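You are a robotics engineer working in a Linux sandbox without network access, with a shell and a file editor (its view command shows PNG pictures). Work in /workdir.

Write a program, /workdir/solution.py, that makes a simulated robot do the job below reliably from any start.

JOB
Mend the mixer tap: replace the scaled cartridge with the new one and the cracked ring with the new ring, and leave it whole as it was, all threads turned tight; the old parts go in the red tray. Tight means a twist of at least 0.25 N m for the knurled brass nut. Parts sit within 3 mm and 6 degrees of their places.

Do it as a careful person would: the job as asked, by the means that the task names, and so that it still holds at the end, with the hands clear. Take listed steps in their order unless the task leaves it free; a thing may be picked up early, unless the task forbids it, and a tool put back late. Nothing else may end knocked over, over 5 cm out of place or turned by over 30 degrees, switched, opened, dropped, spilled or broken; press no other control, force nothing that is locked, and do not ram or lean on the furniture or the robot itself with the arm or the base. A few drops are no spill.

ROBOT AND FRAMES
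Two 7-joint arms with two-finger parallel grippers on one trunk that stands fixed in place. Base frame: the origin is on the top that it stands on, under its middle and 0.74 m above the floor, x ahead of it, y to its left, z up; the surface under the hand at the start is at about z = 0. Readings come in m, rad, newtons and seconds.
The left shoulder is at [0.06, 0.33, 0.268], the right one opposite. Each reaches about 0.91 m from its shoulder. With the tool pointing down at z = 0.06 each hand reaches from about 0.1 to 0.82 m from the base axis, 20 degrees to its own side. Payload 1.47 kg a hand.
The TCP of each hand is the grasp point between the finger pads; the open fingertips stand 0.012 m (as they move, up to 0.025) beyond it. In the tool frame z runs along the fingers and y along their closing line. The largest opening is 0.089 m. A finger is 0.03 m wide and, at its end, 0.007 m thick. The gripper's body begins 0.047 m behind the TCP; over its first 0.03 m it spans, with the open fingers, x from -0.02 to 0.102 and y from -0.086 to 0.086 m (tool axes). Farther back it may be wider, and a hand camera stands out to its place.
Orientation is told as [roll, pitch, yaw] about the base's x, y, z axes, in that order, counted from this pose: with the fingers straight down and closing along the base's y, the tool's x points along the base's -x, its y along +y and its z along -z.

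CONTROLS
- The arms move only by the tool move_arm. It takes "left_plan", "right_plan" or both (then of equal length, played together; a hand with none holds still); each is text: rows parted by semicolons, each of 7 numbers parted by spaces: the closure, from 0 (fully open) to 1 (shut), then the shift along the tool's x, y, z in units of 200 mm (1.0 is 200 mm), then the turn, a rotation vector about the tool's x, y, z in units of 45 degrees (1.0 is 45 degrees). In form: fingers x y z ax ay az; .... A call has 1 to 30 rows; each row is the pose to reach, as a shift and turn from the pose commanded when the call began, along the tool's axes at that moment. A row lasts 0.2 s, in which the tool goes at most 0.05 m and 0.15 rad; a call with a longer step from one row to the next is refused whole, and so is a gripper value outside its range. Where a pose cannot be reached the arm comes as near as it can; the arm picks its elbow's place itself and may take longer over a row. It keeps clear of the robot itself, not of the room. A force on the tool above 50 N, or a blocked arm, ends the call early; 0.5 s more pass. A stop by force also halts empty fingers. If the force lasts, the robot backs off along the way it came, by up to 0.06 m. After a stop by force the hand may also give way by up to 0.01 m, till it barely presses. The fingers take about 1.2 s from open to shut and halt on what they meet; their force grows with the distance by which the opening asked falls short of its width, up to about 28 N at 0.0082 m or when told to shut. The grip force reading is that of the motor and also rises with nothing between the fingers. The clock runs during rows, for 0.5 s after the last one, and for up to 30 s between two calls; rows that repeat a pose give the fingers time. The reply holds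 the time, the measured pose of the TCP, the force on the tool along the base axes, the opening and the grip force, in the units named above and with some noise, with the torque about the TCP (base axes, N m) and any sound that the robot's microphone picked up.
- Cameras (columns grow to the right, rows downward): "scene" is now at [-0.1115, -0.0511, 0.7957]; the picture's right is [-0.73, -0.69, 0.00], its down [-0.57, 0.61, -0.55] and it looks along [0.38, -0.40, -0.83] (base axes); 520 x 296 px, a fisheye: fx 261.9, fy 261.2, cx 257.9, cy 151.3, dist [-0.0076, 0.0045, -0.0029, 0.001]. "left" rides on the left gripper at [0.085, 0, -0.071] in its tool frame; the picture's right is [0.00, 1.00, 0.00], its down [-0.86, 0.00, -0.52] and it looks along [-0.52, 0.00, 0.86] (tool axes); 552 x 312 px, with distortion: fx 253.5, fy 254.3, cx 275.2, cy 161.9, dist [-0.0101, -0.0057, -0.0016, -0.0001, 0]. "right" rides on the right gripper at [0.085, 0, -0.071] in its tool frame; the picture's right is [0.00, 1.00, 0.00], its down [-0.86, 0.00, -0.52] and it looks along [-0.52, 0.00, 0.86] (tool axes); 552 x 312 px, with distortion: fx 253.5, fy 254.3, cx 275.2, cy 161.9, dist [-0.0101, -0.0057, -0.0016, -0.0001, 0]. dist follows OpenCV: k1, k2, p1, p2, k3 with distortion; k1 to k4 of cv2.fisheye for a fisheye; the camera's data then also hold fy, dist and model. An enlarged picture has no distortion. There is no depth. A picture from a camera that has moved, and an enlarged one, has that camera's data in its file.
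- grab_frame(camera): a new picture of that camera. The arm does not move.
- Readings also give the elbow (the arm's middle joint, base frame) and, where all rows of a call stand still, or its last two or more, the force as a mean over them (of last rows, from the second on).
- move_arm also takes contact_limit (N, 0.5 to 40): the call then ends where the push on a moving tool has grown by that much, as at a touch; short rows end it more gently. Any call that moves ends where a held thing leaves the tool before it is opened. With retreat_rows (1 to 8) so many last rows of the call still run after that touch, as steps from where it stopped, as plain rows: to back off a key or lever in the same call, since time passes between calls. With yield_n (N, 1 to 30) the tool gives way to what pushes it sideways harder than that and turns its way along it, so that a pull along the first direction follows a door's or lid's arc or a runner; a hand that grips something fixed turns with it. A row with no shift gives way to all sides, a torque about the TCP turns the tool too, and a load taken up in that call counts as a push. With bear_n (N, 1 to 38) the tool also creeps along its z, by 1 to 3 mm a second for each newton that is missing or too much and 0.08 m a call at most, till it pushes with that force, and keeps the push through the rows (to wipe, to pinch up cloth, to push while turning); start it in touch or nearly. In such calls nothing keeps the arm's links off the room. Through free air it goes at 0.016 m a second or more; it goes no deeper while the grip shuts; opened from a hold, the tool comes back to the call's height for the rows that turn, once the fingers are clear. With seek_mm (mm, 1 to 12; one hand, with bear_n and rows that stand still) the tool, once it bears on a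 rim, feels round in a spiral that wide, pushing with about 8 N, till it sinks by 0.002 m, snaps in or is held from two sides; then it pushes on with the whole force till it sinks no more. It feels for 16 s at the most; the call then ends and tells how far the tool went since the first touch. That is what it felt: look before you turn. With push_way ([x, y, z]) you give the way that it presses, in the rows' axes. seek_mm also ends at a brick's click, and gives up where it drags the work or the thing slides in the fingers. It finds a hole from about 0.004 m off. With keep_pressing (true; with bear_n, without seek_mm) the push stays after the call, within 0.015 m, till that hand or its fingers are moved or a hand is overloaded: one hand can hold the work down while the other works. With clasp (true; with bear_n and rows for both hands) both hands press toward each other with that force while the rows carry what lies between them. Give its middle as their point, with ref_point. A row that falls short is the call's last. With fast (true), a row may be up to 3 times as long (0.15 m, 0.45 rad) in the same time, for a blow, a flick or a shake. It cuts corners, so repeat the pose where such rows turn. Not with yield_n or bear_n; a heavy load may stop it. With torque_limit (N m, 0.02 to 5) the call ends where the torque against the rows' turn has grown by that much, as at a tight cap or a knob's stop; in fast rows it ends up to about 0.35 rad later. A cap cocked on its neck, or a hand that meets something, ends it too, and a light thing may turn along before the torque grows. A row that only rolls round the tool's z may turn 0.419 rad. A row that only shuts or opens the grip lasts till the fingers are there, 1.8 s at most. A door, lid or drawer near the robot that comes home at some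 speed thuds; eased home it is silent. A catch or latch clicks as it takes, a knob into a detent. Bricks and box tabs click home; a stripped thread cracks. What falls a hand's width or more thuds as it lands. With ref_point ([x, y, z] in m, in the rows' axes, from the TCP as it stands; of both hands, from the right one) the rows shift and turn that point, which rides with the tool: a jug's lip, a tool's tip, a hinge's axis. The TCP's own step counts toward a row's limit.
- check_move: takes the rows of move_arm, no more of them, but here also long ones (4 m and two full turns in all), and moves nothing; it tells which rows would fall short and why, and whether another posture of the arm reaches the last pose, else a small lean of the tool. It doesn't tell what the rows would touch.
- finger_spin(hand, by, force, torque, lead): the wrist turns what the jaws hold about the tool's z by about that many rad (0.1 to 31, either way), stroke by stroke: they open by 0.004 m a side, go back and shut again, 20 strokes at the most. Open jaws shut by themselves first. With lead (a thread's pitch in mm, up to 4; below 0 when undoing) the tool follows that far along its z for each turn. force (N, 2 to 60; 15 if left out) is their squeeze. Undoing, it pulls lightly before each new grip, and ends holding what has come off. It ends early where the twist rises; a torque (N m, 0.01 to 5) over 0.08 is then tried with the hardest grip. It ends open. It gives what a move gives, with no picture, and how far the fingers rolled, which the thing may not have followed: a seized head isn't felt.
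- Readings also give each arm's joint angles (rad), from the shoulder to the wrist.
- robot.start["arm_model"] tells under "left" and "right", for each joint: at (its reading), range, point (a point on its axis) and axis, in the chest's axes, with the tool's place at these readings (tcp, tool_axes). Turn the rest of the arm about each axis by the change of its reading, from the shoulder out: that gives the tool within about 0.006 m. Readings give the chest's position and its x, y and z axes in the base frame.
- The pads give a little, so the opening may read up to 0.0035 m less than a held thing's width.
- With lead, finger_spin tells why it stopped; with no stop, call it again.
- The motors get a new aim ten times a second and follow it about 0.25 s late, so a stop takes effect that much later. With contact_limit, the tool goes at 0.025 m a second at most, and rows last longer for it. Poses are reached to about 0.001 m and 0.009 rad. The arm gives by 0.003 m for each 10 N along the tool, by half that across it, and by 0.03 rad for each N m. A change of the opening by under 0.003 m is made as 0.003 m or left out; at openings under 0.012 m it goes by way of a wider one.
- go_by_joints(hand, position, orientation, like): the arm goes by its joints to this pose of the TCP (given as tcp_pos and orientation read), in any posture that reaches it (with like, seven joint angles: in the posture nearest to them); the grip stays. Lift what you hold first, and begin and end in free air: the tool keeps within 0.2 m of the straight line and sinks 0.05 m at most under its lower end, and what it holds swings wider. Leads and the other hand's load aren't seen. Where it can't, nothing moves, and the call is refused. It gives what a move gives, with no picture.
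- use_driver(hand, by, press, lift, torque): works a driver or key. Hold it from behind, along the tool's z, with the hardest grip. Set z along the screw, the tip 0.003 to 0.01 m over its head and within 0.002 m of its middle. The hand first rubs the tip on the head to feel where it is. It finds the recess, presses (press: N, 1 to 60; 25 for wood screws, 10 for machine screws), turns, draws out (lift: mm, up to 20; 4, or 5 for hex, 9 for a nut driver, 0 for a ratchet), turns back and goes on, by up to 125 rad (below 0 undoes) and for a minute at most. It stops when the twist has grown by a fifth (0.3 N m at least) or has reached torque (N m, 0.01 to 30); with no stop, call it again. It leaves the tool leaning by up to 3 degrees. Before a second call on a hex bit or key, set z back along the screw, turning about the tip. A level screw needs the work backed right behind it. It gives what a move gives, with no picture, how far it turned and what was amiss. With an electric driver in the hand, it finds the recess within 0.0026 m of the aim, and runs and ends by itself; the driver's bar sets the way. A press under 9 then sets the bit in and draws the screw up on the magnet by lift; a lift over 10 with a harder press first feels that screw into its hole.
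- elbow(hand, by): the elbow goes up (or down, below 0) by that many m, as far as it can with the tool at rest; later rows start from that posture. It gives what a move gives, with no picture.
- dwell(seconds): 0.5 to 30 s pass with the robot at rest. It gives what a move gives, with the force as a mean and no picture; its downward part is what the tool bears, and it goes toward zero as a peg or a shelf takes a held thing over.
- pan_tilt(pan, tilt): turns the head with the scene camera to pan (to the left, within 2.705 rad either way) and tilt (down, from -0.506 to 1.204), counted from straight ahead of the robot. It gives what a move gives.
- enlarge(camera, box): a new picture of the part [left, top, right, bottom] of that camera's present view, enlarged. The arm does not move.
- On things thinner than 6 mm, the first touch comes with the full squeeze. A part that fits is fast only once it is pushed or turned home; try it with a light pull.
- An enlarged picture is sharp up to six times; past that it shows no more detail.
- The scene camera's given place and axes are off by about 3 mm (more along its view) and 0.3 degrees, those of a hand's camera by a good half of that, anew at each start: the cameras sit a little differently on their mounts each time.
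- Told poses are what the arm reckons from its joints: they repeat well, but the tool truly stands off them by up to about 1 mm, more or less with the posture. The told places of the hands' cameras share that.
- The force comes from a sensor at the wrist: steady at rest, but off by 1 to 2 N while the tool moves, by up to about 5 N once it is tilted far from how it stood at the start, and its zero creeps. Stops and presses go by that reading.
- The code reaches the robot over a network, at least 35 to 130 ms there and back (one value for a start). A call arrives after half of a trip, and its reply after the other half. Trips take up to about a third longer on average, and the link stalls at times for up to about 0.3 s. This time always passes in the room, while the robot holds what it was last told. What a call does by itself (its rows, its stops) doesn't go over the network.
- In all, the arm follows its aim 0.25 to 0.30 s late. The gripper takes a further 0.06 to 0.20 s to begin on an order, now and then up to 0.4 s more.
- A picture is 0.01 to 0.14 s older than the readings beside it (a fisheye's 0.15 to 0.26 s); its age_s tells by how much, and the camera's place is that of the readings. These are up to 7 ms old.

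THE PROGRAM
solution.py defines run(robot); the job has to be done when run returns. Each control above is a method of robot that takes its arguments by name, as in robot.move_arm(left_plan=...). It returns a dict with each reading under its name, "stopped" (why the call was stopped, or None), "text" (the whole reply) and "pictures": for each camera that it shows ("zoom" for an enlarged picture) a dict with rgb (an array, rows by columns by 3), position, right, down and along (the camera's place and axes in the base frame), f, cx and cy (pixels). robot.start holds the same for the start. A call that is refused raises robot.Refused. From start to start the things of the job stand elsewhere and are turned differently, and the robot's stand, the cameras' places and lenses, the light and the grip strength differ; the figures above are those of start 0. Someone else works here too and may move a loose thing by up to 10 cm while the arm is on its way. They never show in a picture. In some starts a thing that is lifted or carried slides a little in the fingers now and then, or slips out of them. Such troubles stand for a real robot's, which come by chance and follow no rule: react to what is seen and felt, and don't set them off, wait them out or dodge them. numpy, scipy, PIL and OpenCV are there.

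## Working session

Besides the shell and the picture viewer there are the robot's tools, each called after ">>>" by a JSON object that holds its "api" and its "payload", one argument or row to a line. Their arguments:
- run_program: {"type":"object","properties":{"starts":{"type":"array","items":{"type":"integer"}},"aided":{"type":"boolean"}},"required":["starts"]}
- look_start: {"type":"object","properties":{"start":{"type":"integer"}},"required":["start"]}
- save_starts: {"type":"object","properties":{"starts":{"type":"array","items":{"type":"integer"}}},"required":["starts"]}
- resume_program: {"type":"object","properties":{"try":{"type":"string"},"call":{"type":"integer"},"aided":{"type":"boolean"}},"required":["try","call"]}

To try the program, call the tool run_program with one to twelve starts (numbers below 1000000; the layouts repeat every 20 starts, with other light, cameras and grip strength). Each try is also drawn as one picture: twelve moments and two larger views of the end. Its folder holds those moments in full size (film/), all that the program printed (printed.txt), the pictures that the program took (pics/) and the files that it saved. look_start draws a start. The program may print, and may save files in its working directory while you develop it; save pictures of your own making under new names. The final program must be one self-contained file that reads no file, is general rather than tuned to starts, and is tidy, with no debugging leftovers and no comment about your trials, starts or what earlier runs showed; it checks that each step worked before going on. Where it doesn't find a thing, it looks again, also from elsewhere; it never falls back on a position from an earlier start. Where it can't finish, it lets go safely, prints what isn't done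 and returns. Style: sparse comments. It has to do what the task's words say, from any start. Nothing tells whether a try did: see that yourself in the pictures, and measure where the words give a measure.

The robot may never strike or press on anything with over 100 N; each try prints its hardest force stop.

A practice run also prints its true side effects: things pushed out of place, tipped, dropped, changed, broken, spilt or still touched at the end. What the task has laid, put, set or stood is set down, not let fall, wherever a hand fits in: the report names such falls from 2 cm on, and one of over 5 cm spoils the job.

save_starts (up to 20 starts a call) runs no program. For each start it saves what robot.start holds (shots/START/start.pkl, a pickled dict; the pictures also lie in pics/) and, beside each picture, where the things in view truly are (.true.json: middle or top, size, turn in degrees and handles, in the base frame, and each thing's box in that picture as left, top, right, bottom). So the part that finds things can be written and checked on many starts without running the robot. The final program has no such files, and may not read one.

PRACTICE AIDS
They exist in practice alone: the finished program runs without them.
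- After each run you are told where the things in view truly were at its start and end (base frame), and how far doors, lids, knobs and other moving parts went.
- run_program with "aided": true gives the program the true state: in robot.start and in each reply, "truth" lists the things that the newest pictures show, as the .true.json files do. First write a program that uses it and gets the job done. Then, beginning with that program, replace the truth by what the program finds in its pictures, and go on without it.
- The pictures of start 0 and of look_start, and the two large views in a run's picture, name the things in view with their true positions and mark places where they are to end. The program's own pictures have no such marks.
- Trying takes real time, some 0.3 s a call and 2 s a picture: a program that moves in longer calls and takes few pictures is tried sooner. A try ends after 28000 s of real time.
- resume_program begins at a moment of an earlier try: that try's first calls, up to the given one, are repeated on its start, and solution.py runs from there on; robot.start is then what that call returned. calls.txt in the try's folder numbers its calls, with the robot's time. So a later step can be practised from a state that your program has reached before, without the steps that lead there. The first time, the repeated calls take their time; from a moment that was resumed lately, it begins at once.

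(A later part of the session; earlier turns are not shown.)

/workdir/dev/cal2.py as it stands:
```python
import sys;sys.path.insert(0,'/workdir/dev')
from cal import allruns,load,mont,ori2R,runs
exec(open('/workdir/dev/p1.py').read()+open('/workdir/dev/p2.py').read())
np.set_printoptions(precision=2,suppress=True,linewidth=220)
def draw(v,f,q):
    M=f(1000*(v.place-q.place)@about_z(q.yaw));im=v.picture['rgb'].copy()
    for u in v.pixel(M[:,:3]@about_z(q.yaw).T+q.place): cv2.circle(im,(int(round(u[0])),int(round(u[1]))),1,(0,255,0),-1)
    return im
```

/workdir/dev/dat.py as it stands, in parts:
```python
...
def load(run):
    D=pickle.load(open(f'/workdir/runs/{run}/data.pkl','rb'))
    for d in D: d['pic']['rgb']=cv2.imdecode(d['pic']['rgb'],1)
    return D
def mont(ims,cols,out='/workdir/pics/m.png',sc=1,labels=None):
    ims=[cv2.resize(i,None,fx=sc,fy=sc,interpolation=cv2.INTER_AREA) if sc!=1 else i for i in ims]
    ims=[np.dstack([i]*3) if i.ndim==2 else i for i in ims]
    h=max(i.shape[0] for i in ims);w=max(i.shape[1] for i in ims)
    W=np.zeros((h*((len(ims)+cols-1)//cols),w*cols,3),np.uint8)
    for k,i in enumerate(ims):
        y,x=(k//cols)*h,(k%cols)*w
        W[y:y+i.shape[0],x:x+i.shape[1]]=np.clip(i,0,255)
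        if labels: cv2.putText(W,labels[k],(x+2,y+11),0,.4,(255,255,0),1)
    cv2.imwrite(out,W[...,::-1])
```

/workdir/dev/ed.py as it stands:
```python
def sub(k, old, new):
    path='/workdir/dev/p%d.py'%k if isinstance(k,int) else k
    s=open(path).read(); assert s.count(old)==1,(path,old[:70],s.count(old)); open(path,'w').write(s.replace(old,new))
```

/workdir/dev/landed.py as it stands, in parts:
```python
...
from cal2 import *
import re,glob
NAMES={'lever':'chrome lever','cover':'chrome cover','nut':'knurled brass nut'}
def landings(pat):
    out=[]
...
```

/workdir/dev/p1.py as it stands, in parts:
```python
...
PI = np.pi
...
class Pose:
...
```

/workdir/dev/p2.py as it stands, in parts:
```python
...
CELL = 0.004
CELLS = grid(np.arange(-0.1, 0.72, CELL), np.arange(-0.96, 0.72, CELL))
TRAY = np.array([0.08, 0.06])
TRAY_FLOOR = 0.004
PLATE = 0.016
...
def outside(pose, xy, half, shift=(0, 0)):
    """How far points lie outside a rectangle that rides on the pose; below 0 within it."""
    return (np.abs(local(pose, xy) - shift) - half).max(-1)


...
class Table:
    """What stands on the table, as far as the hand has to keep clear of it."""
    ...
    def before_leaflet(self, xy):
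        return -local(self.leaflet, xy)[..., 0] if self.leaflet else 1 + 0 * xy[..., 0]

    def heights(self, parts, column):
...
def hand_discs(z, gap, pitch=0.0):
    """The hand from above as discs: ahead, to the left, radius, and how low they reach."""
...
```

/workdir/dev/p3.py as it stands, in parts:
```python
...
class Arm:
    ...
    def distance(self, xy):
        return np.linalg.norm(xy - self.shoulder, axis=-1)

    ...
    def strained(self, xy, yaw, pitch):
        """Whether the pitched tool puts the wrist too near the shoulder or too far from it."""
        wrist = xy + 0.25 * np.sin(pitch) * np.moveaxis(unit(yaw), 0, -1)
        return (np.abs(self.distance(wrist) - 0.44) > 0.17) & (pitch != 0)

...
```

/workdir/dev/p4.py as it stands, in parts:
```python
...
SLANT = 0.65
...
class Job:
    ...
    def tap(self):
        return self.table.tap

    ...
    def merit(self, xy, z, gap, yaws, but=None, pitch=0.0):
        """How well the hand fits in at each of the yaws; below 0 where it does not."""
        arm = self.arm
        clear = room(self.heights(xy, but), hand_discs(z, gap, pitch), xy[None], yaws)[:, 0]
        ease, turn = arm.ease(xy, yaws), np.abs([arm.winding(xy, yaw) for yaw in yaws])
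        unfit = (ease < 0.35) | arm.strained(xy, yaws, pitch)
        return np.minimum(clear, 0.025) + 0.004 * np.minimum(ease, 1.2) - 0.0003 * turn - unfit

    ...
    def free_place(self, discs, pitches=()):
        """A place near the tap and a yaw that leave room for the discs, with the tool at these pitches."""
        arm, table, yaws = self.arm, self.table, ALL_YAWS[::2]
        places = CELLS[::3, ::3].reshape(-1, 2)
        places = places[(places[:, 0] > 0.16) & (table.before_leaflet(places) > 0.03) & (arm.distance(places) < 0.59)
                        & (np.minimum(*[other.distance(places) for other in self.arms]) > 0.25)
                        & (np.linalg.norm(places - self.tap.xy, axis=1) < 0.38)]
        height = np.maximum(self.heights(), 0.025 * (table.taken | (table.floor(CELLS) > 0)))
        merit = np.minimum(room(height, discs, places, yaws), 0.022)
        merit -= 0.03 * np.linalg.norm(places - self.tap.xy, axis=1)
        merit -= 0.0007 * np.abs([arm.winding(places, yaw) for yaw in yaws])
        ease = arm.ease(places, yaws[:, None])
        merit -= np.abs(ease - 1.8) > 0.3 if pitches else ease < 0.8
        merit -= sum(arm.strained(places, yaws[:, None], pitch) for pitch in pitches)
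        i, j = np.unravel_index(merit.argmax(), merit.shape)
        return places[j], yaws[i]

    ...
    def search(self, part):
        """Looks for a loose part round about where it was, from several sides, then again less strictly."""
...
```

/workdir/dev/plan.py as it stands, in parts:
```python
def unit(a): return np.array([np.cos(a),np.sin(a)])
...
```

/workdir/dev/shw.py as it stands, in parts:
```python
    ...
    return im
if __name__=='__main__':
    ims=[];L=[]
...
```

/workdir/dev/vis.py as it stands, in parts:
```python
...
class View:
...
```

```bash
cd /workdir; cat dev/dropper.py dev/t6.py dev/t7.py dev/spy.py dev/mk dev/ed.py dev/L.sh dev/lg; ls; ls tries 2>/dev/null | tail -30
```

```text
NAMES={'lever':'chrome lever','cover':'chrome cover','nut':'knurled brass nut'}
class Dropper:
    """opens the fingers after a given number of carrying rows and reports it like a slip"""
    def __init__(s,job,S):
        s.job=job;s.S=S;s.left=None;s.r=S._r;S._r=s;s.start=s.r.start;s.Refused=s.r.Refused
    def __getattr__(s,n): return getattr(s.r,n)
    def move_arm(s,**kw):
        job=s.job;key=[k for k in kw if k.endswith('plan')][0];w=s.S.where()
        if s.left is None or not job.held or not job.arm.load or len(kw)>1 or 'pull_off' in w or 'rescue' in w: return s.r.move_arm(**kw)
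        rows=kw[key].split(';')
        if len(rows)<=s.left: s.left-=len(rows);return s.r.move_arm(**kw)
        k=s.left;s.left=None
        rows=rows[:k+2]
        c='%.4f '%max(0,1-(job.held.width+0.012)/FULL_GAP)
        rows=[r if i<k-1 else c+r.split(' ',1)[1] for i,r in enumerate(rows)]
        s.r.move_arm(**{key:';'.join(rows)})
        r=dict(s.r.move_arm(**{key:c+'0 0 0 0 0 0;'+c+'0 0 0 0 0 0'}));r['stopped']='the held thing left the tool';s.S.log('      TESTDROP',job.held.name,k)
        s.S.T.pop(NAMES.get(job.held.name,job.held.name),None)
        return r
def seed_of(S): return int(S.start['pictures']['left']['rgb'].astype(np.int64).sum())
def watch(job,S):
    def truth(part):
        t=S.T.get(NAMES.get(part.name,part.name))
        return t and 'rel%s y%d t%d z%d'%(np.round(local(job.tap,np.array(t['centre'][:2]))*1e3).astype(int),t['yaw'],t['tilt'],1e3*t['foot_top_z'][0])
    search=job.search
    def s2(part):
        n=S.n;first='find_spare' in S.where()
        try: p=search(part)
        except Trouble: print('  lost',part.name,truth(part));raise
        line='  found %s in %d: rel%s y%d t%d s%.2f | true %s'%(part.name,S.n-n,np.round(local(job.tap,p.xy)*1e3).astype(int),np.degrees(wrap(p.yaw)),np.degrees(p.tilt),p.score,truth(part))
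        S.log('     ',S.n,line)
        if not first or S.n-n>16: print(S.n,line)
        return p
    job.search=s2
    rescue=job.rescue
    def r2(part,pose,o):
        n=S.n;ways=job.holds(part,pose,o)[:3]
        try: rescue(part,pose,o)
        finally: print('    rescue',n,S.n,' '.join('%.1f/%.1f%s'%(wrap(y),p,'T'*int(t)) for _,y,p,t in ways))
    job.rescue=r2
def tweak(job,S): watch(job,S)
def tweak(job,S):
    D=Dropper(job,S);rng=np.random.default_rng(seed_of(S));Trouble.quiet=True;notes=[]
    def truth(part): return S.T.get(NAMES.get(part.name,part.name))
    def tt(part):
        t=truth(part);return 't%d'%t['tilt'] if t else 't?'
    def wrapm(name,f):
        old=getattr(job,name)
        def g(*a):
            n=S.n;r=old(*a);f(n,r,*a);return r
        setattr(job,name,g)
    def found(n,p,part):
        t=truth(part);off=np.linalg.norm(np.array(t['centre'][:2])-p.xy)*1e3 if t else 999
        S.log('      FOUND',fmt(p),t)
        notes.append('%d[%d]:%d/%s%s'%(S.n,S.n-n,round(np.degrees(p.tilt)),tt(part),' OFF%d'%off if off>(48 if part.handle else 15) else ''))
    wrapm('search',found)
    wrapm('topple',lambda n,r,*a: r and notes.append('push'))
    wrapm('rescue',lambda n,r,*a: notes.append('resc'))
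    def work():
        job.survey()
        for part in (job.new_ring,job.new_cartridge): job.persist(job.find_spare,part)
        for part,count in PLAN(job):
            plain=0
            for k in range(count):
                notes.clear();n0=S.n
                try:
                    src=part in job.stack
                    job.persist(job.pick,part);D.left=int(rng.integers(3,13))
                    if not src: job.sight_tap(job.best_yaw(job.tap.xy,0.2,0.05))
                    job.park();D.left=None;continue
                except Slipped: D.left=None
                except Trouble as e:
                    print(part.name,n0,'PICKFAIL',e,*notes);D.left=None
                    if job.held: job.give_up()
                    if part in job.stack: return
                    job.parts.remove(part);break
                job.lose(part,job.arm.place[:2]);job.arm.set_gap(2*part.radius+0.02);n0=S.n
                try:
                    job.persist(lambda p: job.locate(p),part)
                    if part in job.stack: notes.append('intap');job.persist(job.put_aside,part)
                    t=truth(part);ok=t and (t['tilt']<6 or 'ring' in part.name and t['tilt']>174)
                    if len(notes)>1 or not ok or S.n-n0>25: print(part.name,n0,'ok' if ok else 'BAD',*notes)
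                    else: plain+=1
                except Trouble as e:
                    t=truth(part);print(part.name,n0,'FAIL',str(e)[-16:],*notes,t and (t['centre'],t['tilt']))
                    if job.held: job.give_up()
                    if part in job.stack: return
                    job.parts.remove(part);break
    job.work=work
def PLAN(job): return ((job.lever,4),(job.cover,3),(job.nut,3),(job.new_cartridge,2))


import pickle, time, traceback, sys
class Spy:
    def __init__(s, robot):
        s._r=robot;s.start=robot.start;s.Refused=robot.Refused;s.T={};s.data=[];s.n=0;s.last=robot.start;s.job=None
        s.f=open('log.txt','w');s.note(robot.start,'start',{})
    def log(s,*a): print(*a,file=s.f,flush=True)
    def where(s):
        f=sys._getframe();o=[]
        while f:
            if isinstance(f.f_locals.get('self'),Job) and f.f_code.co_name not in('work','persist'):
                p=f.f_locals.get('part');o.append(f.f_code.co_name+(':'+p.name.replace(' ','_') if isinstance(p,Part) and not any(':' in x for x in o) else ''))
            f=f.f_back
        return '/'.join(o[::-1])
    def note(s,r,call,kw):
        w=s.where()
        if 't' in r and call!='start':
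            s.last=r
            h=kw.get('hand') or ('left' if 'left_plan' in kw else 'right')
            ex=[l[:150] for l in r['text'].split('\n') if not l.startswith(('left_','right_','t:','chest','head')) and 'joints allow' not in l]
            o={k:v for k,v in kw.items() if not k.endswith('plan') and k!='hand'}
            s.log(s.n,r['t'],w,h[0],call if call!='move_arm' else '',o or '',r[h+'_tcp_pos'],r[h+'_orientation'],'F',r[h+'_contact_force'],'M',r[h+'_moment'],'g',r[h+'_finger_gap'],round(r[h+'_finger_force']),*ex)
        for t in r.get('truth',[]):
            n=t['name']
            if n in s.T and 'centre' in t and n!='red towel':
                if np.linalg.norm(np.array(t['centre'])-s.T[n]['centre'])>.0015 or abs(t['yaw']-s.T[n]['yaw'])>1 or t['tilt']!=s.T[n]['tilt']: s.log('      TRUTH',n,t['centre'],t['yaw'],t['tilt'],t['foot_top_z'])
                else: continue
            s.T[n]=t
        for k,p in r.get('pictures',{}).items():
            q=dict(p);q['rgb']=cv2.imencode('.png',p['rgb'])[1]
            if call!='start': s.log(s.n,'pic',len(s.data),w,k)
            s.data.append(dict(tag=w,cam=k,pic=q,n=s.n,truth={**s.T,**{t['name']:t for t in r.get('truth',[])}},fix=s.job.arm.fix if s.job and s.job.arm else np.zeros(6),hand=kw.get('camera'),read={a:b for a,b in s.last.items() if a not in('pictures','truth','text','arm_model')}))
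    def __getattr__(s,name):
        def f(**kw):
            r=getattr(s._r,name)(**kw);s.n+=1;s.note(r,name,kw);return r
        return f
def fmt(p): return 'None' if not isinstance(p,Pose) else '(%.1f %.1f %.1f y%.1f s%.2f%s)'%(*(p.place*1e3),np.degrees(wrap(p.yaw)),p.score,' t%d'%np.degrees(p.tilt) if p.tilt else '')
def run(robot):
    S=Spy(robot);t0=time.time();job=S.job=Job(S);g=globals()
    def logged(name):
        f=g[name]
        def h(view,*a,**k):
            r=f(view,*a,**k)
            guess=[x for x in a if isinstance(x,Pose)][0]
            if name=='judge':
                for d in S.data[-2:]:
                    if d['pic']['position'] is view.picture['position']: d['judge']=(a[0],r.place,r.yaw,r.tilt,r.score,a[3])
            if getattr(a[0],'__name__','')!='outline': S.log('      ',name,getattr(a[0],'__name__',''),fmt(guess),'->',fmt(r))
            for d in S.data[-3:]:
                if d['pic']['position'] is view.picture['position'] and r and name!='judge' and hasattr(a[0],'__name__') and a[0].__name__!='outline': d.setdefault('fits',[]).append((getattr(a[0],'__name__','lever_outline'),r.place,r.yaw,r.score))
            return r
        g[name]=h
    logged('fit');logged('find_dots');logged('judge')
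    def ini(self,*a):
        Exception.__init__(self,*a);S.log('      RAISE',type(self).__name__,*a,S.where());getattr(Trouble,'quiet',0) or print(S.n,type(self).__name__,*a)
    Trouble.__init__=ini
    if 'tweak' in g: tweak(job,S)
    try: job.work();print('finished')
    except Trouble: job.give_up();print('gave up')
    except Exception: print(traceback.format_exc()[-360:]);S.log(traceback.format_exc())
    finally:
        pickle.dump(S.data,open('data.pkl','wb'));print('real',int(time.time()-t0),'sim',S.last['t'],'calls',S.n)
        for a in job.arms: S.log('fix',a.hand,np.round(a.fix*1e3,1))
#!/bin/bash
cd /workdir; cat dev/p1.py dev/p2.py dev/p3.py dev/p4.py "$@" dev/spy.py > solution.py; python3 -c "import ast;ast.parse(open('/workdir/solution.py').read())"
def sub(k, old, new):
    path='/workdir/dev/p%d.py'%k if isinstance(k,int) else k
    s=open(path).read(); assert s.count(old)==1,(path,old[:70],s.count(old)); open(path,'w').write(s.replace(old,new))
F='s/discard[:a-z_]*\/pick[:a-z_]*\///; s/put_aside[:a-z_]*\/pick[:a-z_]*\///; s/locate\///; s/:[a-z_]*//; s/<lambda>\///; s/search\/look_out\///; s/knurled brass //; s/chrome //; s/stops so far.*//; s/{.name.*//; s/the commanded pose is now.*//'
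L () { awk -v a=$2 -v b=$3 '/^[0-9]/{n=$1} n>=a && n<=b' /workdir/runs/$1/log.txt | grep -v "^[0-9]* pic" | grep -v judge | sed "$F"'; s/, /,/g; s/\b0\.\([0-9]\)/.\1/g; s/ M \[[^]]*\]//; s/stopped in row \([0-9]*\) ([a-z]* hand): the force on the tool changed.*/CONTACT\1/; s/{.contact_limit.*}/cl/; s/   */ /g' | cut -c1-${4:-150}; }
#!/bin/bash
# lg run from to
awk -v a=$2 -v b=$3 '/^[0-9]/{n=$1} n>=a && n<=b' /workdir/runs/$1/log.txt | sed 's/fit_on[:\/]//; s/\[[-.0-9]*, [-.0-9]*, \([-.0-9]*\)\] F/y\1 F/; s/offer\///; s/bring\///; s/, /,/g; s/knurled brass //; s/chrome //; s/stopped in row \([0-9]*\) ([a-z]* hand): the force on the tool changed.*/CONTACT\1/; s/\b0\.\([0-9]\)/.\1/g; s/   */ /g; s/_outline//; s/contact_limit/cl/' | grep -v "^[0-9]* pic" | cut -c1-${4:-190}
dev
pics
runs
shots
solution.py
start0
survey.py
```

```bash
cd /workdir; . dev/L.sh; L 028_start14 985 1012 170; ls runs/028_start14 | head -20; cat runs/028_start14/printed.txt | cut -c1-300
```

```text
988 1899.5 travel r [.1898,-.6688,.2352] [-.004,.0,1.932] F [.5,-.1,.2] g .0889 0
993 1922.6 confirm/travel r [.266,-.5908,.234] [-.002,-.009,-2.641] F [.5,-.1,.2] g .0889 0
994 1923.8 confirm/travel r [.2649,-.5908,.1999] [.004,.0,-2.644] F [1.0,-.2,-.2] g .0889 0
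 FOUND (264.8 -590.6 .0 y-84.6 s0.31 t90) 
997 1928.5 rescue/travel r [.2649,-.5909,.1999] [.002,-.001,1.66] F [.7,.0,.3] g .058 0
998 1929.8 rescue/travel r [.2646,-.5904,.26] [.001,-.002,1.664] F [.8,-.3,-.1] g .058 0
999 1930.8 rescue r [.2647,-.5904,.2599] [.001,-.002,1.664] F [.8,-.3,-.1] g .058 0
1000 1941.0 rescue r cl [.2651,-.5903,.0254] [.001,-.002,1.664] F [.7,-.1,.2] g .058 0
1001 1946.5 rescue r [.2663,-.5915,.0286] [-.007,.002,1.663] F [1.1,-.6,5.1] g .0325 28
 TRUTH red tray [.345,-.642,.013] -84.0 0 [.0,.025]
1002 1948.6 rescue r [.2644,-.5905,.2593] [.004,-.004,1.664] F [.4,.0,-1.5] g .0325 29
 TRUTH new cartridge [.262,-.588,.247] 5.0 90 [.225,.27]
 TRUTH red tray [.343,-.641,.242] -84.0 1 [.228,.256]
1003 1952.2 rescue/travel r [.4523,.0251,.2597] [.0,.002,2.096] F [.0,-.5,-1.5] g .0325 28
 TRUTH new cartridge [.449,.026,.247] 30.0 90 [.225,.269]
 TRUTH red tray [.545,.012,.242] -60.0 1 [.229,.256]
1004 1953.4 rescue/travel r [.4529,.0237,.2589] [.002,.003,2.098] F [.4,-.1,-1.4] g .0325 28
 TRUTH new cartridge [.449,.024,.246] 30.0 90 [.224,.269]
1005 1955.0 rescue r [.4519,.0235,.0891] [-.003,-.002,2.091] F [.5,.1,-1.2] g .0325 28
 TRUTH new cartridge [.448,.024,.076] 30.0 90 [.054,.099]
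 TRUTH red tray [.544,.01,.072] -60.0 1 [.058,.085]
1006 1956.7 rescue r cl [.4523,.0234,.0738] [-.003,-.002,2.091] F [.4,.1,-.4] g .0325 28 CONTACT6
 TRUTH new cartridge [.449,.024,.061] 30.0 90 [.039,.084]
 TRUTH red tray [.545,.01,.057] -60.0 1 [.043,.07]
1007 1958.1 rescue r [.4524,.0233,.0738] [-.003,-.002,2.091] F [.8,.0,.3] g .0577 0
 TRUTH new cartridge [.431,.044,.017] 45.0 90 [-.005,.038]
 TRUTH red tray [.547,.014,.031] -62.0 19 [.0,.062]
1008 1959.9 rescue r [.4526,.0237,.1739] [-.005,-.002,2.091] F [.2,-.2,-.1] g .0577 0
 TRUTH new cartridge [.432,.045,.016] 45.0 90 [-.006,.039]
 TRUTH red tray [.554,.019,.013] -63.0 0 [.0,.025]
1009 1960.9 rescue r [.452,.0232,.2609] [-.005,-.002,2.091] F [.3,.5,.3] g .0577 0
1010 1964.3 travel r [.4519,.0244,.2596] [.002,-.002,-2.407] F [.3,-.4,-.2] g .0884 0
1011 1965.4 travel r [.4521,.0242,.2349] [.002,-.002,-2.407] F [.3,-.4,.0] g .0884 0
calls.txt
film.png
log.txt
printed.txt
solution.py
lever 136 ok 162[21]:180/t177 187[18]:180/t177 resc 207[7]:0/t0 resc 230[7]:0/t0
cover 258 FAIL nnot be stood up 429[167]:90/t90 push 455[21]:90/t90 push 474[14]:180/t180 resc 509[21]:90/t90 push 534[20]:90/t90 push 559[20]:90/t90 push 577[14]:180/t180 resc 611[21]:90/t90 push ([0.389, -0.201, 0.026], 90)
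nut 657 FAIL nnot be stood up 703[46]:90/t90 resc 738[20]:90/t90 push 756[14]:180/t180 resc 782[13]:180/t88 OFF68 resc 817[21]:90/t90 push 834[12]:180/t174 resc 866[20]:90/t90 resc 904[20]:90/t90 push ([0.47, -0.006, 0.023], 90)
new cartridge 918 ok 944[26]:90/t90 resc 973[15]:90/t90 996[15]:90/t90 resc 1024[15]:90/t90 resc 1049[12]:0/t0
new cartridge 1062 BAD intap
finished
real 3841 sim 2095.4 calls 1094
```

View /workdir/start0/pics/000_scene.png

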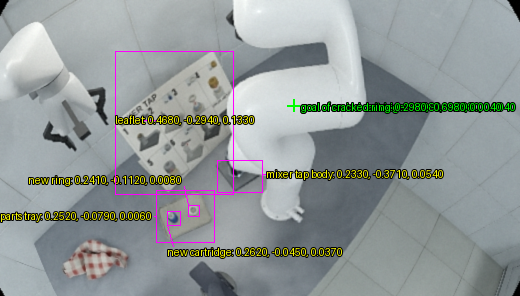

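```bash
cd /workdir; grep -E "^(1000|1001|1002|1003) " runs/028_start14/log.txt | cut -c1-200; echo; for r in 028_start14 028_start12 028_start15 028_start16; do grep -E "^[0-9]+ [0-9.]+ .*rescue(:[a-z_]*)? [lr] " runs/$r/log.txt | awk '$NF>20' | grep -E "0\.2[56][0-9]*\] \[" | sed 's/.*locate//' | cut -c1-170 | head -8; done; python3 - <<'E'
import json,glob,numpy as np
for s in range(20):
    f=glob.glob(f'/workdir/shots/{s}/pics/*scene*.true.json')
    if not f: continue
    T=json.load(open(f[0]));T=T if isinstance(T,list) else T.get('things',T)
    d={t['name']:t for t in T}
    o=[]
    for n in ('chrome lever','red tray','parts tray'):
        if n in d:
            c=np.array(d[n].get('centre',d[n].get('top'))[:2]);o.append('%s %s L%.2f R%.2f'%(n[:6],c.round(2),np.linalg.norm(c-[.06,.33]),np.linalg.norm(c-[.06,-.33])))
    print(s,*o,sep=' | ')
E
```

```text
1000 1941.0 locate/rescue:new_cartridge r  {'contact_limit': 5} [0.2651, -0.5903, 0.0254] [0.001, -0.002, 1.664] F [0.7, -0.1, 0.2] M [0.03, 0.09, 0.0] g 0.058 0
1001 1946.5 locate/rescue:new_cartridge r   [0.2663, -0.5915, 0.0286] [-0.007, 0.002, 1.663] F [1.1, -0.6, 5.1] M [0.09, 0.06, -0.01] g 0.0325 28
1002 1948.6 locate/rescue:new_cartridge r   [0.2644, -0.5905, 0.2593] [0.004, -0.004, 1.664] F [0.4, 0.0, -1.5] M [0.08, 0.14, -0.01] g 0.0325 29
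1003 1952.2 locate/rescue:new_cartridge/travel r   [0.4523, 0.0251, 0.2597] [0.0, 0.002, 2.096] F [0.0, -0.5, -1.5] M [0.09, 0.08, -0.01] g 0.0325 28

/rescue:lever r   [0.2608, -0.2534, 0.2594] [0.002, -0.647, -1.866] F [-0.4, -0.2, -1.4] M [-0.06, -0.04, 0.02] g 0.038 28
/rescue:lever r   [0.4336, -0.3849, 0.2598] [-0.007, 0.651, -1.92] F [0.9, 0.5, -1.0] M [-0.03, 0.09, 0.08] g 0.0377 28
/rescue:cover r   [0.4316, -0.5853, 0.2599] [0.0, -0.653, 0.525] F [0.1, 0.4, -0.4] M [-0.03, -0.01, -0.04] g 0.0528 26
/rescue:cover r   [0.3742, -0.1881, 0.2599] [-0.003, -0.648, -2.615] F [-0.7, -0.3, -0.8] M [0.02, -0.07, -0.01] g 0.0536 28
/rescue:nut r   [0.3513, -0.2322, 0.26] [0.002, -0.007, -2.227] F [0.4, 0.6, -1.0] M [-0.05, 0.04, 0.0] g 0.0447 27
/rescue:nut r   [0.4631, 0.0264, 0.2601] [0.0, -0.655, -1.049] F [-0.3, 0.2, -1.3] M [-0.04, -0.04, 0.0] g 0.0455 28
/rescue:nut r   [0.4271, -0.2703, 0.2595] [0.0, -0.646, -1.05] F [-0.1, -0.2, -1.6] M [-0.02, -0.05, 0.0] g 0.046 27
/rescue:nut r   [0.4054, -0.2281, 0.2604] [-0.002, -0.653, -1.567] F [-0.4, -0.2, -1.2] M [0.01, -0.05, 0.02] g 0.0455 27
/rescue:lever l   [0.342, 0.1474, 0.2599] [0.002, 0.647, 1.44] F [-0.2, 0.5, 0.0] M [-0.03, -0.05, 0.04] g 0.0381 28
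/rescue:lever l   [0.3209, 0.4037, 0.2597] [0.0, 0.0, -0.67] F [0.4, -0.7, -0.7] M [0.1, 0.06, 0.0] g 0.0381 27
/rescue:lever l   [0.2204, 0.5437, 0.2594] [0.002, -0.649, -1.101] F [-2.1, 1.1, 0.4] M [-0.07, -0.21, 0.15] g 0.0381 28
/rescue:lever l   [0.345, 0.2997, 0.2598] [0.003, -0.644, -2.981] F [1.0, -0.4, -1.2] M [0.06, 0.2, -0.04] g 0.0 21
/rescue:cover l   [0.3988, 0.1661, 0.26] [-0.002, -0.646, 1.051] F [-2.3, -0.2, -1.4] M [0.13, -0.3, -0.18] g 0.0537 28
/rescue:cover l   [0.1926, 0.5785, 0.2601] [0.002, -0.653, -0.527] F [-4.0, 1.3, 0.1] M [-0.15, -0.44, 0.09] g 0.053 28
/rescue:lever r   [0.2422, -0.1014, 0.2602] [-0.004, 0.647, 0.199] F [0.9, 0.5, -1.2] M [-0.06, 0.18, 0.02] g 0.038 27
/rescue:lever r   [0.2703, -0.1306, 0.2594] [0.002, 0.002, -0.536] F [-0.4, 0.2, -0.9] M [-0.01, -0.04, -0.01] g 0.038 27
/rescue:lever r   [0.2479, -0.1194, 0.2599] [-0.002, -0.003, -0.518] F [-0.2, 0.0, -0.6] M [0.01, -0.03, 0.0] g 0.038 27
/rescue:lever r   [0.2472, -0.1207, 0.26] [0.0, 0.0, -0.513] F [-0.4, -0.1, -0.4] M [0.02, -0.05, 0.0] g 0.038 28
/rescue:lever r   [0.2486, -0.1193, 0.2591] [0.0, 0.002, -0.517] F [-0.7, 0.1, -0.6] M [-0.02, -0.1, 0.01] g 0.038 28
/rescue:lever r   [0.2476, -0.1203, 0.2595] [-0.002, 0.0, -0.518] F [-1.0, 0.3, -0.7] M [-0.05, -0.14, 0.0] g 0.038 27
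/rescue:lever r   [0.2481, -0.1201, 0.2589] [-0.005, 0.004, -0.506] F [-0.3, -0.1, -0.5] M [0.01, -0.04, 0.0] g 0.038 28
/rescue:lever r   [0.249, -0.1209, 0.2598] [0.0, 0.003, -0.52] F [-0.6, 0.1, 0.1] M [-0.02, -0.08, -0.02] g 0.038 28
0 | chrome [ 0.24 -0.34] L0.70 R0.18 | parts  [ 0.25 -0.08] L0.45 R0.32
1 | chrome [0.21 0.08] L0.29 R0.44 | red tr [ 0.27 -0.25] L0.62 R0.22 | parts  [0.29 0.31] L0.23 R0.67
2 | chrome [0.42 0.09] L0.43 R0.55 | red tr [ 0.34 -0.27] L0.66 R0.29 | parts  [0.41 0.31] L0.35 R0.73
3 | chrome [ 0.26 -0.24] L0.60 R0.22 | red tr [ 0.26 -0.56] L0.91 R0.30 | parts  [0.34 0.02] L0.42 R0.45
4 | chrome [ 0.24 -0.17] L0.53 R0.24 | red tr [ 0.25 -0.45] L0.81 R0.22 | parts  [0.26 0.11] L0.30 R0.49
5 | chrome [0.25 0.03] L0.35 R0.41 | red tr [ 0.36 -0.3 ] L0.70 R0.30 | parts  [0.4 0.3] L0.34 R0.72
6 | chrome [ 0.26 -0.16] L0.53 R0.26 | red tr [ 0.27 -0.57] L0.92 R0.32 | parts  [0.24 0.05] L0.33 R0.42
7 | chrome [ 0.3  -0.27] L0.65 R0.25 | red tr [ 0.4  -0.56] L0.95 R0.41 | parts  [ 0.34 -0.02] L0.45 R0.42
8 | chrome [0.37 0.07] L0.41 R0.51 | red tr [ 0.44 -0.24] L0.69 R0.40 | parts  [0.44 0.28] L0.38 R0.72
9 | chrome [0.29 0.02] L0.38 R0.42 | red tr [ 0.38 -0.27] L0.68 R0.33 | parts  [0.34 0.28] L0.28 R0.67
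10 | chrome [ 0.34 -0.3 ] L0.69 R0.28 | red tr [ 0.34 -0.56] L0.93 R0.36 | parts  [ 0.37 -0.04] L0.48 R0.42
11 | chrome [ 0.26 -0.23] L0.60 R0.22 | red tr [ 0.25 -0.58] L0.93 R0.31 | parts  [ 0.29 -0.02] L0.41 R0.39
12 | chrome [0.26 0.11] L0.29 R0.48 | red tr [ 0.37 -0.18] L0.60 R0.35 | parts  [0.35 0.34] L0.29 R0.73
13 | chrome [0.36 0.03] L0.42 R0.47 | red tr [ 0.4  -0.22] L0.65 R0.35 | parts  [0.39 0.31] L0.33 R0.72
14 | chrome [ 0.35 -0.36] L0.75 R0.29 | red tr [ 0.34 -0.65] L1.02 R0.42 | parts  [ 0.34 -0.06] L0.48 R0.39
15 | chrome [ 0.31 -0.01] L0.42 R0.41 | red tr [ 0.32 -0.31] L0.69 R0.26 | parts  [0.38 0.26] L0.32 R0.67
16 | chrome [ 0.29 -0.29] L0.66 R0.23 | red tr [ 0.25 -0.6 ] L0.95 R0.33 | parts  [0.28 0.03] L0.37 R0.43
17 | chrome [0.29 0.13] L0.31 R0.51 | red tr [ 0.31 -0.25] L0.63 R0.26 | parts  [0.36 0.33] L0.30 R0.73
18 | chrome [ 0.21 -0.01] L0.37 R0.36 | red tr [ 0.31 -0.29] L0.67 R0.26 | parts  [0.36 0.26] L0.31 R0.66
19 | chrome [0.37 0.02] L0.44 R0.47 | red tr [ 0.35 -0.28] L0.68 R0.30 | parts  [0.39 0.28] L0.34 R0.70
```

```bash
cd /workdir; ls runs | tr '\n' ' ' | cut -c1-3000; echo; ls runs/*/data.pkl | sed 's/runs\///; s/\/data.pkl//' | tr '\n' ' '; df -h /workdir | tail -1; du -sh runs; cat dev/fd.py | head -30; ls dev
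```

```text
002_start1 003_start1 004_start1 005_start1 006_start1 007_start1 008_start1 009_start1 010_start1 011_start0 011_start2 011_start3 011_start5 012_start10 012_start11 012_start12 012_start13 012_start14 012_start15 012_start16 012_start4 012_start6 012_start7 012_start8 012_start9 013_start1 013_start4 013_start8 014_start1 014_start10 014_start13 014_start17 014_start4 014_start8 015_start1 015_start13 015_start4 015_start8 016_start1 016_start10 016_start13 016_start17 016_start4 017_start20 017_start21 017_start22 017_start23 017_start24 017_start25 017_start26 017_start27 017_start28 017_start29 017_start30 017_start31 018_start24 019_start32 019_start33 019_start34 019_start35 019_start36 019_start37 019_start38 019_start39 020_start20 021_start32 022_start32 023_start20 023_start21 023_start22 023_start23 024_start24 024_start25 024_start26 024_start27 024_start28 024_start29 025_start24 025_start25 025_start26 025_start27 025_start29 025_start30 026_start0 026_start1 026_start10 026_start11 026_start2 026_start3 026_start4 026_start5 026_start6 026_start7 026_start8 026_start9 027_start0 028_start12 028_start13 028_start14 028_start15 028_start16 028_start17 028_start18 028_start19 

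011_start0 011_start2 011_start3 011_start5 012_start10 012_start11 012_start12 012_start13 012_start14 012_start15 012_start16 012_start4 012_start6 012_start7 012_start8 012_start9 013_start1 013_start4 013_start8 014_start1 014_start10 014_start13 014_start17 014_start4 014_start8 015_start1 015_start13 015_start4 015_start8 016_start1 016_start10 016_start13 016_start17 016_start4 017_start20 017_start21 017_start22 017_start23 017_start24 017_start25 017_start26 017_start27 017_start28 017_start29 017_start30 017_start31 019_start32 019_start33 019_start34 019_start35 019_start36 019_start37 019_start38 019_start39 020_start20 023_start20 023_start21 023_start22 024_start24 024_start25 024_start26 024_start28 024_start29 025_start24 025_start26 025_start29 026_start0 026_start1 026_start10 026_start11 026_start2 026_start3 026_start4 026_start5 026_start6 026_start7 026_start8 /dev/vda        252G  2.7G   79G   4% /
1.2G	runs
import sys,re,glob,ast
import numpy as np
for r in sorted(sum([glob.glob('/workdir/runs/%s'%p) for p in sys.argv[2:]],[])):
    out=[]
    for l in open(r+'/log.txt'):
        if l[:1].isdigit(): n=l.split()[0]
        if 'FOUND' in l and sys.argv[1] in l:
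            m=re.search(r'\((\S+) (\S+) (\S+) y(\S+) s([\d.-]+)(?: t(\S+))?\) (.*)',l);t=ast.literal_eval(m.group(7))
            out.append('%s:(%.0f,%.0f)y%.0f t%s s%s|y%.0f t%d'%(n,float(m.group(1)),float(m.group(2)),float(m.group(4)),m.group(6),m.group(5)[1:],t['yaw'],t['tilt']))
    print(r[-7:],' '.join(out[:12]))
L.sh
base.py
bias.py
cal.py
cal2.py
dat.py
drift.py
dropper.py
e1.py
e2.py
e3.py
e4.py
e5.py
e6.py
e7.py
ed.py
fd.py
js.py
landed.py
lat.py
lg
mk
mont.py
near.py
p1.py
p2.py
p3.py
p4.py
p4_v1.py
p4_v2.py
p4_v3.py
p4_v4.py
p5.py
plan.py
shw.py
slides.py
spy.py
t1.py
t2.py
t3.py
t4.py
t5.py
t6.py
t7.py
vis.py
x.py
x1.py
x2.py
```

```bash
cd /workdir/dev; cp p4.py p4_v5.py; cp p3.py p3_v5.py; cp p2.py p2_v5.py; python3 - <<'E'
from ed import sub
sub(2,'''    def floor(self, xy):
        level = PLATE * (outside(self.tap, xy, (0.085, 0.06), (0.04, 0)) < 0)
        for tray in filter(None, (self.red_tray, self.parts_tray)):
            level = np.maximum(level, TRAY_FLOOR * (outside(tray, xy, TRAY) < 0))
        return level
''','''    def in_tray(self, xy):
        return np.any([outside(tray, xy, TRAY) < 0 for tray in (self.red_tray, self.parts_tray) if tray], 0)

    def floor(self, xy):
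        return PLATE * (outside(self.tap, xy, (0.085, 0.06), (0.04, 0)) < 0) + TRAY_FLOOR * self.in_tray(xy)
''')
sub(3,'''    def strained(self, xy, yaw, pitch):
        """Whether the pitched tool puts the wrist too near the shoulder or too far from it."""
        wrist = xy + 0.25 * np.sin(pitch) * np.moveaxis(unit(yaw), 0, -1)
        return (np.abs(self.distance(wrist) - 0.44) > 0.17) & (pitch != 0)
''','''    def strained(self, xy, yaw, pitch, margin=0.0):
        """Whether the pitched tool puts the wrist too near a shoulder or too far from its own."""
        wrist = xy + 0.25 * np.sin(pitch) * np.moveaxis(unit(yaw), 0, -1)
        own, other = self.distance(wrist), self.distance(wrist * [1, -1])
        return ((np.minimum(own, other) < 0.27 + margin) | (own > 0.61 - margin)) & (pitch != 0)
''')
sub(3,'''        angle = np.abs(np.diff(turn)) + np.linalg.norm(lean) * share[1]
''','''        step = min(step, 0.025) if self.load else step
        angle = np.abs(np.diff(turn)) + np.linalg.norm(lean) * share[1]
''')
sub(4,'''        unfit = (ease < 0.35) | arm.strained(xy, yaws, pitch)
''','''        one, other = [self.table.in_tray(xy + gap / 2 * unit(yaws + side).T) for side in (PI / 2, -PI / 2)]
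        unfit = (ease < 0.35) | arm.strained(xy, yaws, pitch) | ((one != other) & (z < 0.055))
''')
sub(4,'''        places = places[(places[:, 0] > 0.16) & (table.before_leaflet(places) > 0.03) & (arm.distance(places) < 0.59)
                        & (np.minimum(*[other.distance(places) for other in self.arms]) > 0.25)
                        & (np.linalg.norm(places - self.tap.xy, axis=1) < 0.38)]
''','''        places = places[(places[:, 0] > 0.16) & (table.before_leaflet(places) > 0.03) & (arm.distance(places) < 0.59)
                        & (np.minimum(*[other.distance(places) for other in self.arms]) > 0.25)]
''')
sub(4,"merit -= sum(arm.strained(places, yaws[:, None], pitch) for pitch in pitches)","merit -= sum(arm.strained(places, yaws[:, None], pitch, 0.03) for pitch in pitches)")
E
cat > st.py <<'E'
import sys,pickle,glob
src=''.join(open('/workdir/dev/p%d.py'%k).read() for k in (1,2,3,4)).replace("        return places[j], yaws[i]","        self.m=merit.max();return places[j], yaws[i]")
exec(src)
def load(s):
    r=sorted(glob.glob('/workdir/runs/02*_start%d/data.pkl'%s)+glob.glob('/workdir/runs/01[79]_start%d/data.pkl'%(s+20)))[-1]
    D=pickle.load(open(r,'rb'));V=[]
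    for d in D:
        if d['tag']=='survey' and d['cam']!='zoom':
            q=dict(d['pic']);q['rgb']=cv2.imdecode(q['rgb'],1);V.append(View(q))
        if d['tag'].startswith('survey') and 'fits' in d: f=d['fits'][0]
    class R: start=pickle.load(open('/workdir/shots/%d/start.pkl'%s,'rb'))
    job=Job(R);job.table=Table(V,Pose(np.r_[f[1][:2],0],f[2]));return job
if __name__=='__main__':
  ims=[]
  for s in range(20):
    job=load(s);o=[];im=np.dstack([255-np.clip(job.heights()*1500,0,200)-50*job.table.taken]*3).astype(np.uint8).copy()
    px=lambda xy: tuple(int(v) for v in ((xy-CELLS[0,0])/CELL)[::-1])
    for arm in job.arms:
        if arm.distance(job.tap.xy)>0.65: continue
        job.arm=arm
        for pitches,gap in (((-SLANT,1.3),0.058),((-SLANT,0.92),0.074),((),0.06)):
            discs = [disc for slant in (0, *pitches) for disc in hand_discs(0.03, gap, slant)]
            xy,h=job.free_place(discs + [(a, 0, 0.04, 0) for a in (-0.05, 0, 0.05) if pitches], pitches)
            o.append('%s %.3f'%(arm.hand[0],job.m+0.03*np.linalg.norm(xy-job.tap.xy)))
            if 1.3 in pitches: cv2.arrowedLine(im,px(xy+0.25*unit(h)),px(xy),(255,0,0) if arm.side>0 else (0,0,255),2)
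    print(s,*o);ims.append(im[::-1,::-1])
  cv2.imwrite('/workdir/pics/m.png',np.vstack([np.hstack(ims[k:k+4]) for k in range(0,20,4)]))
E
time python3 st.py
```

```text
Traceback (most recent call last):
  File "/workdir/dev/st.py", line 16, in <module>
    job=load(s);o=[];im=np.dstack([255-np.clip(job.heights()*1500,0,200)-50*job.table.taken]*3).astype(np.uint8).copy()
  File "/workdir/dev/st.py", line 12, in load
    job=Job(R);job.table=Table(V,Pose(np.r_[f[1][:2],0],f[2]));return job
                                            ^
UnboundLocalError: cannot access local variable 'f' where it is not associated with a value

real	0m0.714s
user	0m0.638s
sys	0m0.132s
```

```bash
cd /workdir/dev; head -12 ../runs/026_start0/log.txt | cut -c1-150; python3 - <<'E'
from ed import sub
sub('/workdir/dev/st.py',"        if d['tag'].startswith('survey') and 'fits' in d: f=d['fits'][0]\n","""    import re
    m=re.search(r'find_dots.*-> \\((\\S+) (\\S+) \\S+ y(\\S+)',open(r.replace('data.pkl','log.txt')).read());f=(0,np.array([float(m[1]),float(m[2])])/1e3,np.radians(float(m[3])))
""")
E
time python3 st.py
```

```text
1 1.3 survey l   [0.3917, -0.0112, 0.4302] [-0.002, 0.0, 0.0] F [0.1, 0.1, -0.2] M [-0.01, 0.01, 0.0] g 0.0888 0
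2 2.1 survey r   [0.3378, -0.5024, 0.4301] [-0.002, 0.0, 0.0] F [-0.2, 0.0, -0.2] M [0.02, -0.02, 0.0] g 0.0888 0
3 6.7 survey l   [0.4118, 0.1548, 0.4298] [0.0, 0.398, 2.245] F [0.1, 0.0, 0.1] M [0.01, 0.02, -0.01] g 0.0888 0
4 9.1 survey l   [0.4206, 0.2203, 0.4296] [0.0, 0.546, -3.138] F [0.0, -0.3, 0.2] M [0.04, 0.01, 0.02] g 0.0888 0
5 pic 3 survey left
6 pic 4 survey/spot_lever zoom
       find_dots  (413.7 331.1 133.0 y0.0 s0.00) -> None
7 14.9 survey r   [0.3962, -0.4006, 0.4303] [0.0, 0.384, 2.248] F [-0.1, 0.3, -0.4] M [-0.06, -0.03, -0.01] g 0.0888 0
8 17.2 survey r   [0.4199, -0.3603, 0.4301] [0.003, 0.548, -3.142] F [-0.3, 0.4, 0.0] M [-0.06, -0.03, -0.03] g 0.0888 0
9 pic 5 survey right
10 pic 6 survey/spot_lever zoom
       find_dots  (245.0 -312.1 133.0 y0.0 s0.00) -> (244.8 -312.3 133.0 y-100.3 s1.00)
0 r -0.043 r -0.019 r 0.022
1 l -0.019 l 0.021 l 0.021 r 0.021 r 0.021 r 0.020
2 l 0.021 l 0.015 l 0.022 r 0.021 r 0.021 r 0.022
3 l -0.041 l 0.021 l 0.022 r 0.002 r 0.019 r 0.022
4 l 0.018 l 0.021 l 0.022 r 0.021 r 0.021 r 0.021
5 l 0.021 l 0.021 l 0.022 r 0.021 r 0.021 r 0.021
6 l -0.041 l 0.000 l 0.022 r -0.010 r 0.019 r 0.022
7 l 0.022 l 0.021 l 0.022 r -0.008 r 0.021 r 0.022
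8 l 0.020 l 0.021 l 0.022 r 0.021 r 0.016 r 0.022
9 l 0.021 l 0.021 l 0.022 r 0.021 r 0.021 r 0.022
10 r -0.010 r 0.019 r 0.022
11 l 0.022 l 0.012 l 0.021 r 0.001 r 0.019 r 0.021
12 l 0.019 l 0.021 l 0.021 r 0.021 r 0.021 r 0.022
13 l 0.020 l 0.012 l 0.022 r 0.021 r 0.021 r 0.022
14 r -0.041 r 0.016 r 0.022
15 l 0.021 l 0.021 l 0.022 r 0.021 r 0.021 r 0.021
16 l -0.041 l 0.021 l 0.022 r -0.025 r -0.009 r 0.021
17 l 0.019 l 0.021 l 0.021 r 0.021 r 0.021 r 0.022
18 l 0.021 l 0.021 l 0.022 r 0.021 r 0.021 r 0.021
19 l 0.021 l 0.021 l 0.022 r 0.021 r 0.021 r 0.022
real	0m50.524s
user	0m49.849s
sys	0m0.823s
```

View /workdir/pics/m.png

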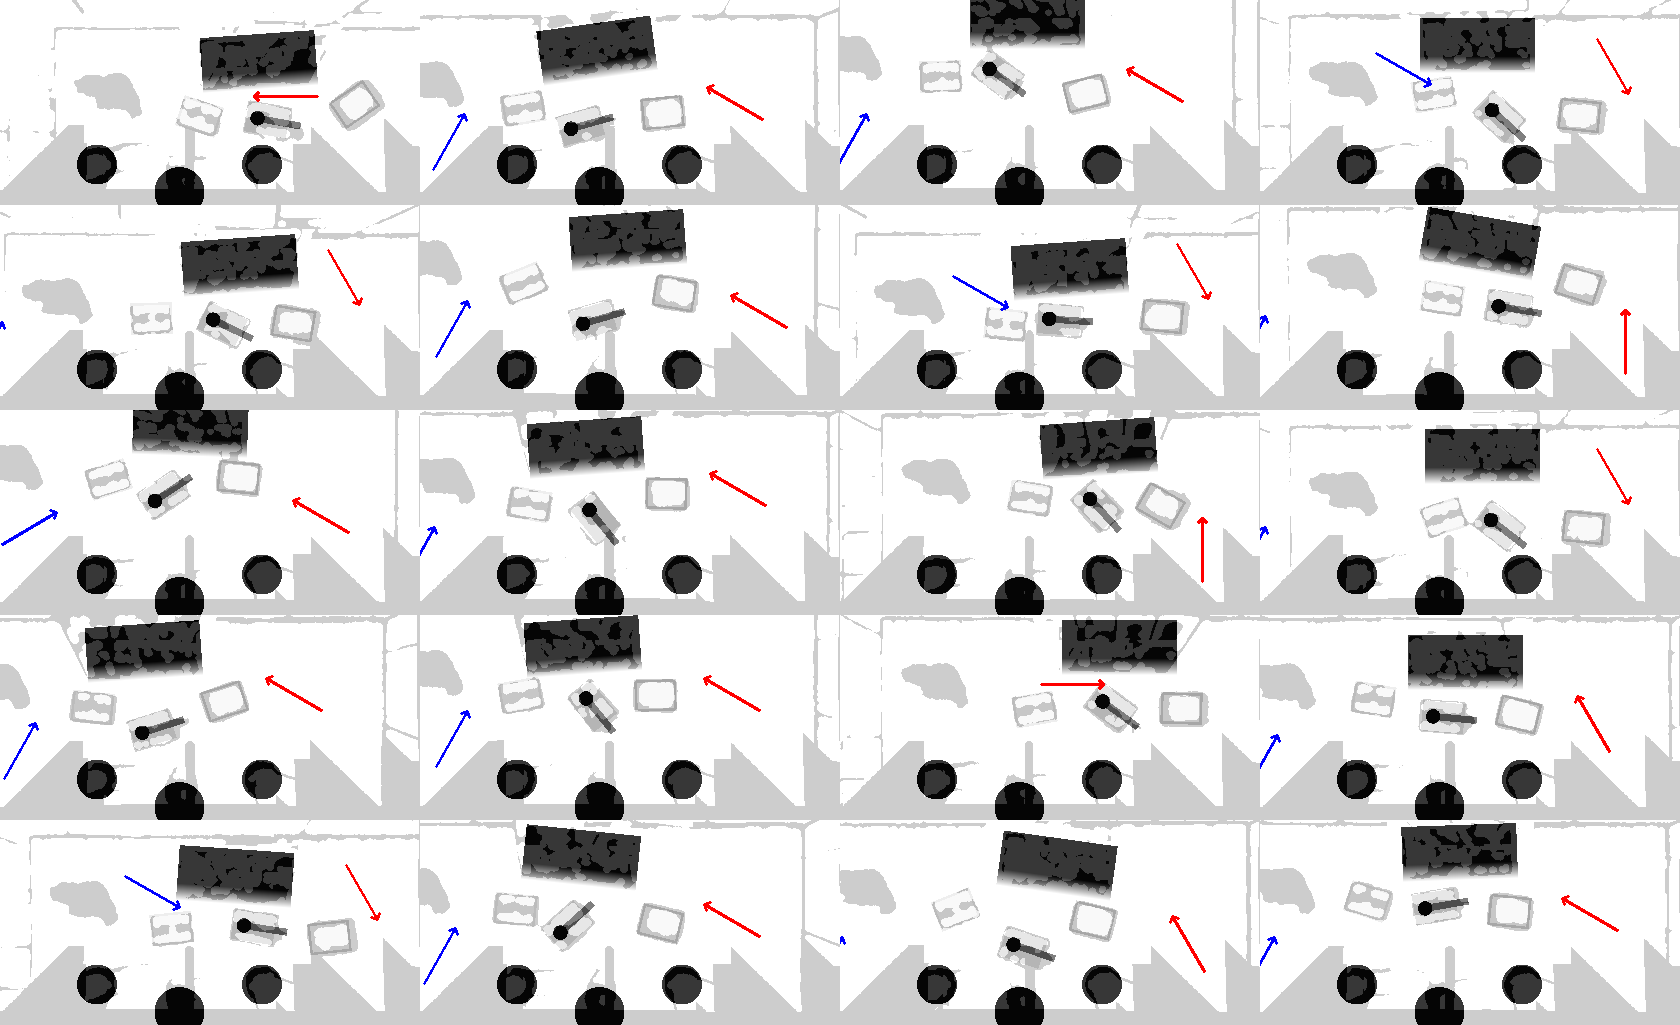

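```bash
cd /workdir/dev; python3 - <<'E'
from ed import sub
sub(4,'''                        & (np.minimum(*[other.distance(places) for other in self.arms]) > 0.25)]
''','''                        & (np.minimum(*[other.distance(places) for other in self.arms]) > 0.25)
                        & (np.linalg.norm(places - self.tap.xy, axis=1) < 0.55)]
''')
sub(4,"np.abs(ease - 1.8) > 0.3","np.abs(ease - 1.7) > 0.6")
E
sed -i 's/1\.3/1.1/g' st.py; python3 st.py
```

```text
0 r -0.025 r -0.011 r 0.022
1 l 0.020 l 0.021 l 0.021 r 0.021 r 0.021 r 0.020
2 l 0.021 l 0.015 l 0.022 r 0.021 r 0.021 r 0.022
3 l -0.027 l -0.004 l 0.022 r 0.021 r 0.021 r 0.022
4 l -0.040 l -0.040 l 0.022 r 0.022 r 0.022 r 0.021
5 l 0.021 l 0.021 l 0.022 r -0.014 r -0.007 r 0.021
6 l -0.040 l -0.011 l 0.022 r -0.043 r -0.027 r 0.022
7 l 0.002 l 0.021 l 0.022 r 0.018 r 0.022 r 0.022
8 l 0.021 l 0.021 l 0.022 r 0.015 r 0.016 r 0.022
9 l 0.010 l 0.019 l 0.022 r 0.021 r 0.021 r 0.022
10 r 0.003 r 0.019 r 0.022
11 l -0.004 l 0.015 l 0.021 r 0.021 r 0.021 r 0.021
12 l 0.021 l 0.021 l 0.021 r 0.021 r 0.021 r 0.022
13 l 0.021 l 0.012 l 0.022 r 0.021 r 0.021 r 0.022
14 r -0.013 r 0.016 r 0.022
15 l 0.007 l 0.017 l 0.022 r 0.012 r 0.020 r 0.021
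16 l -0.023 l -0.001 l 0.022 r -0.021 r -0.014 r 0.021
17 l 0.021 l 0.021 l 0.021 r -0.002 r 0.001 r 0.022
18 l 0.004 l 0.021 l 0.022 r 0.012 r 0.013 r 0.021
19 l 0.009 l 0.019 l 0.022 r 0.021 r 0.021 r 0.022
```

```bash
cd /workdir/dev; python3 - <<'E'
from ed import sub
sub(4,"(table.before_leaflet(places) > 0.03) & (arm.distance(places) < 0.59)","(table.before_leaflet(places) > -0.08) & (arm.distance(places) < 0.59)")
sub(4,"axis=1) < 0.55)]","axis=1) < 0.68)]")
E
python3 st.py
```

```text
0 r -0.025 r -0.011 r 0.022
1 l 0.021 l 0.018 l 0.021 r 0.021 r 0.021 r 0.020
2 l 0.021 l 0.021 l 0.022 r 0.021 r 0.021 r 0.022
3 l 0.000 l 0.013 l 0.022 r 0.021 r 0.019 r 0.022
4 l 0.012 l 0.021 l 0.022 r 0.022 r 0.022 r 0.021
5 l 0.021 l 0.021 l 0.022 r 0.021 r 0.021 r 0.021
6 l 0.016 l 0.019 l 0.022 r 0.004 r 0.019 r 0.021
7 l 0.002 l 0.021 l 0.022 r 0.018 r 0.022 r 0.022
8 l 0.021 l 0.021 l 0.022 r 0.022 r 0.016 r 0.022
9 l 0.021 l 0.021 l 0.022 r 0.021 r 0.021 r 0.022
10 r 0.003 r 0.019 r 0.022
11 l 0.019 l 0.020 l 0.021 r 0.021 r 0.019 r 0.021
12 l 0.021 l 0.021 l 0.021 r 0.021 r 0.021 r 0.022
13 l 0.021 l 0.012 l 0.022 r 0.021 r 0.021 r 0.022
14 r -0.013 r 0.016 r 0.022
15 l 0.021 l 0.021 l 0.022 r 0.021 r 0.021 r 0.021
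16 l 0.015 l 0.021 l 0.022 r 0.001 r 0.019 r 0.021
17 l 0.021 l 0.021 l 0.021 r 0.022 r 0.022 r 0.022
18 l 0.021 l 0.021 l 0.022 r 0.021 r 0.021 r 0.021
19 l 0.021 l 0.021 l 0.022 r 0.021 r 0.021 r 0.022
```

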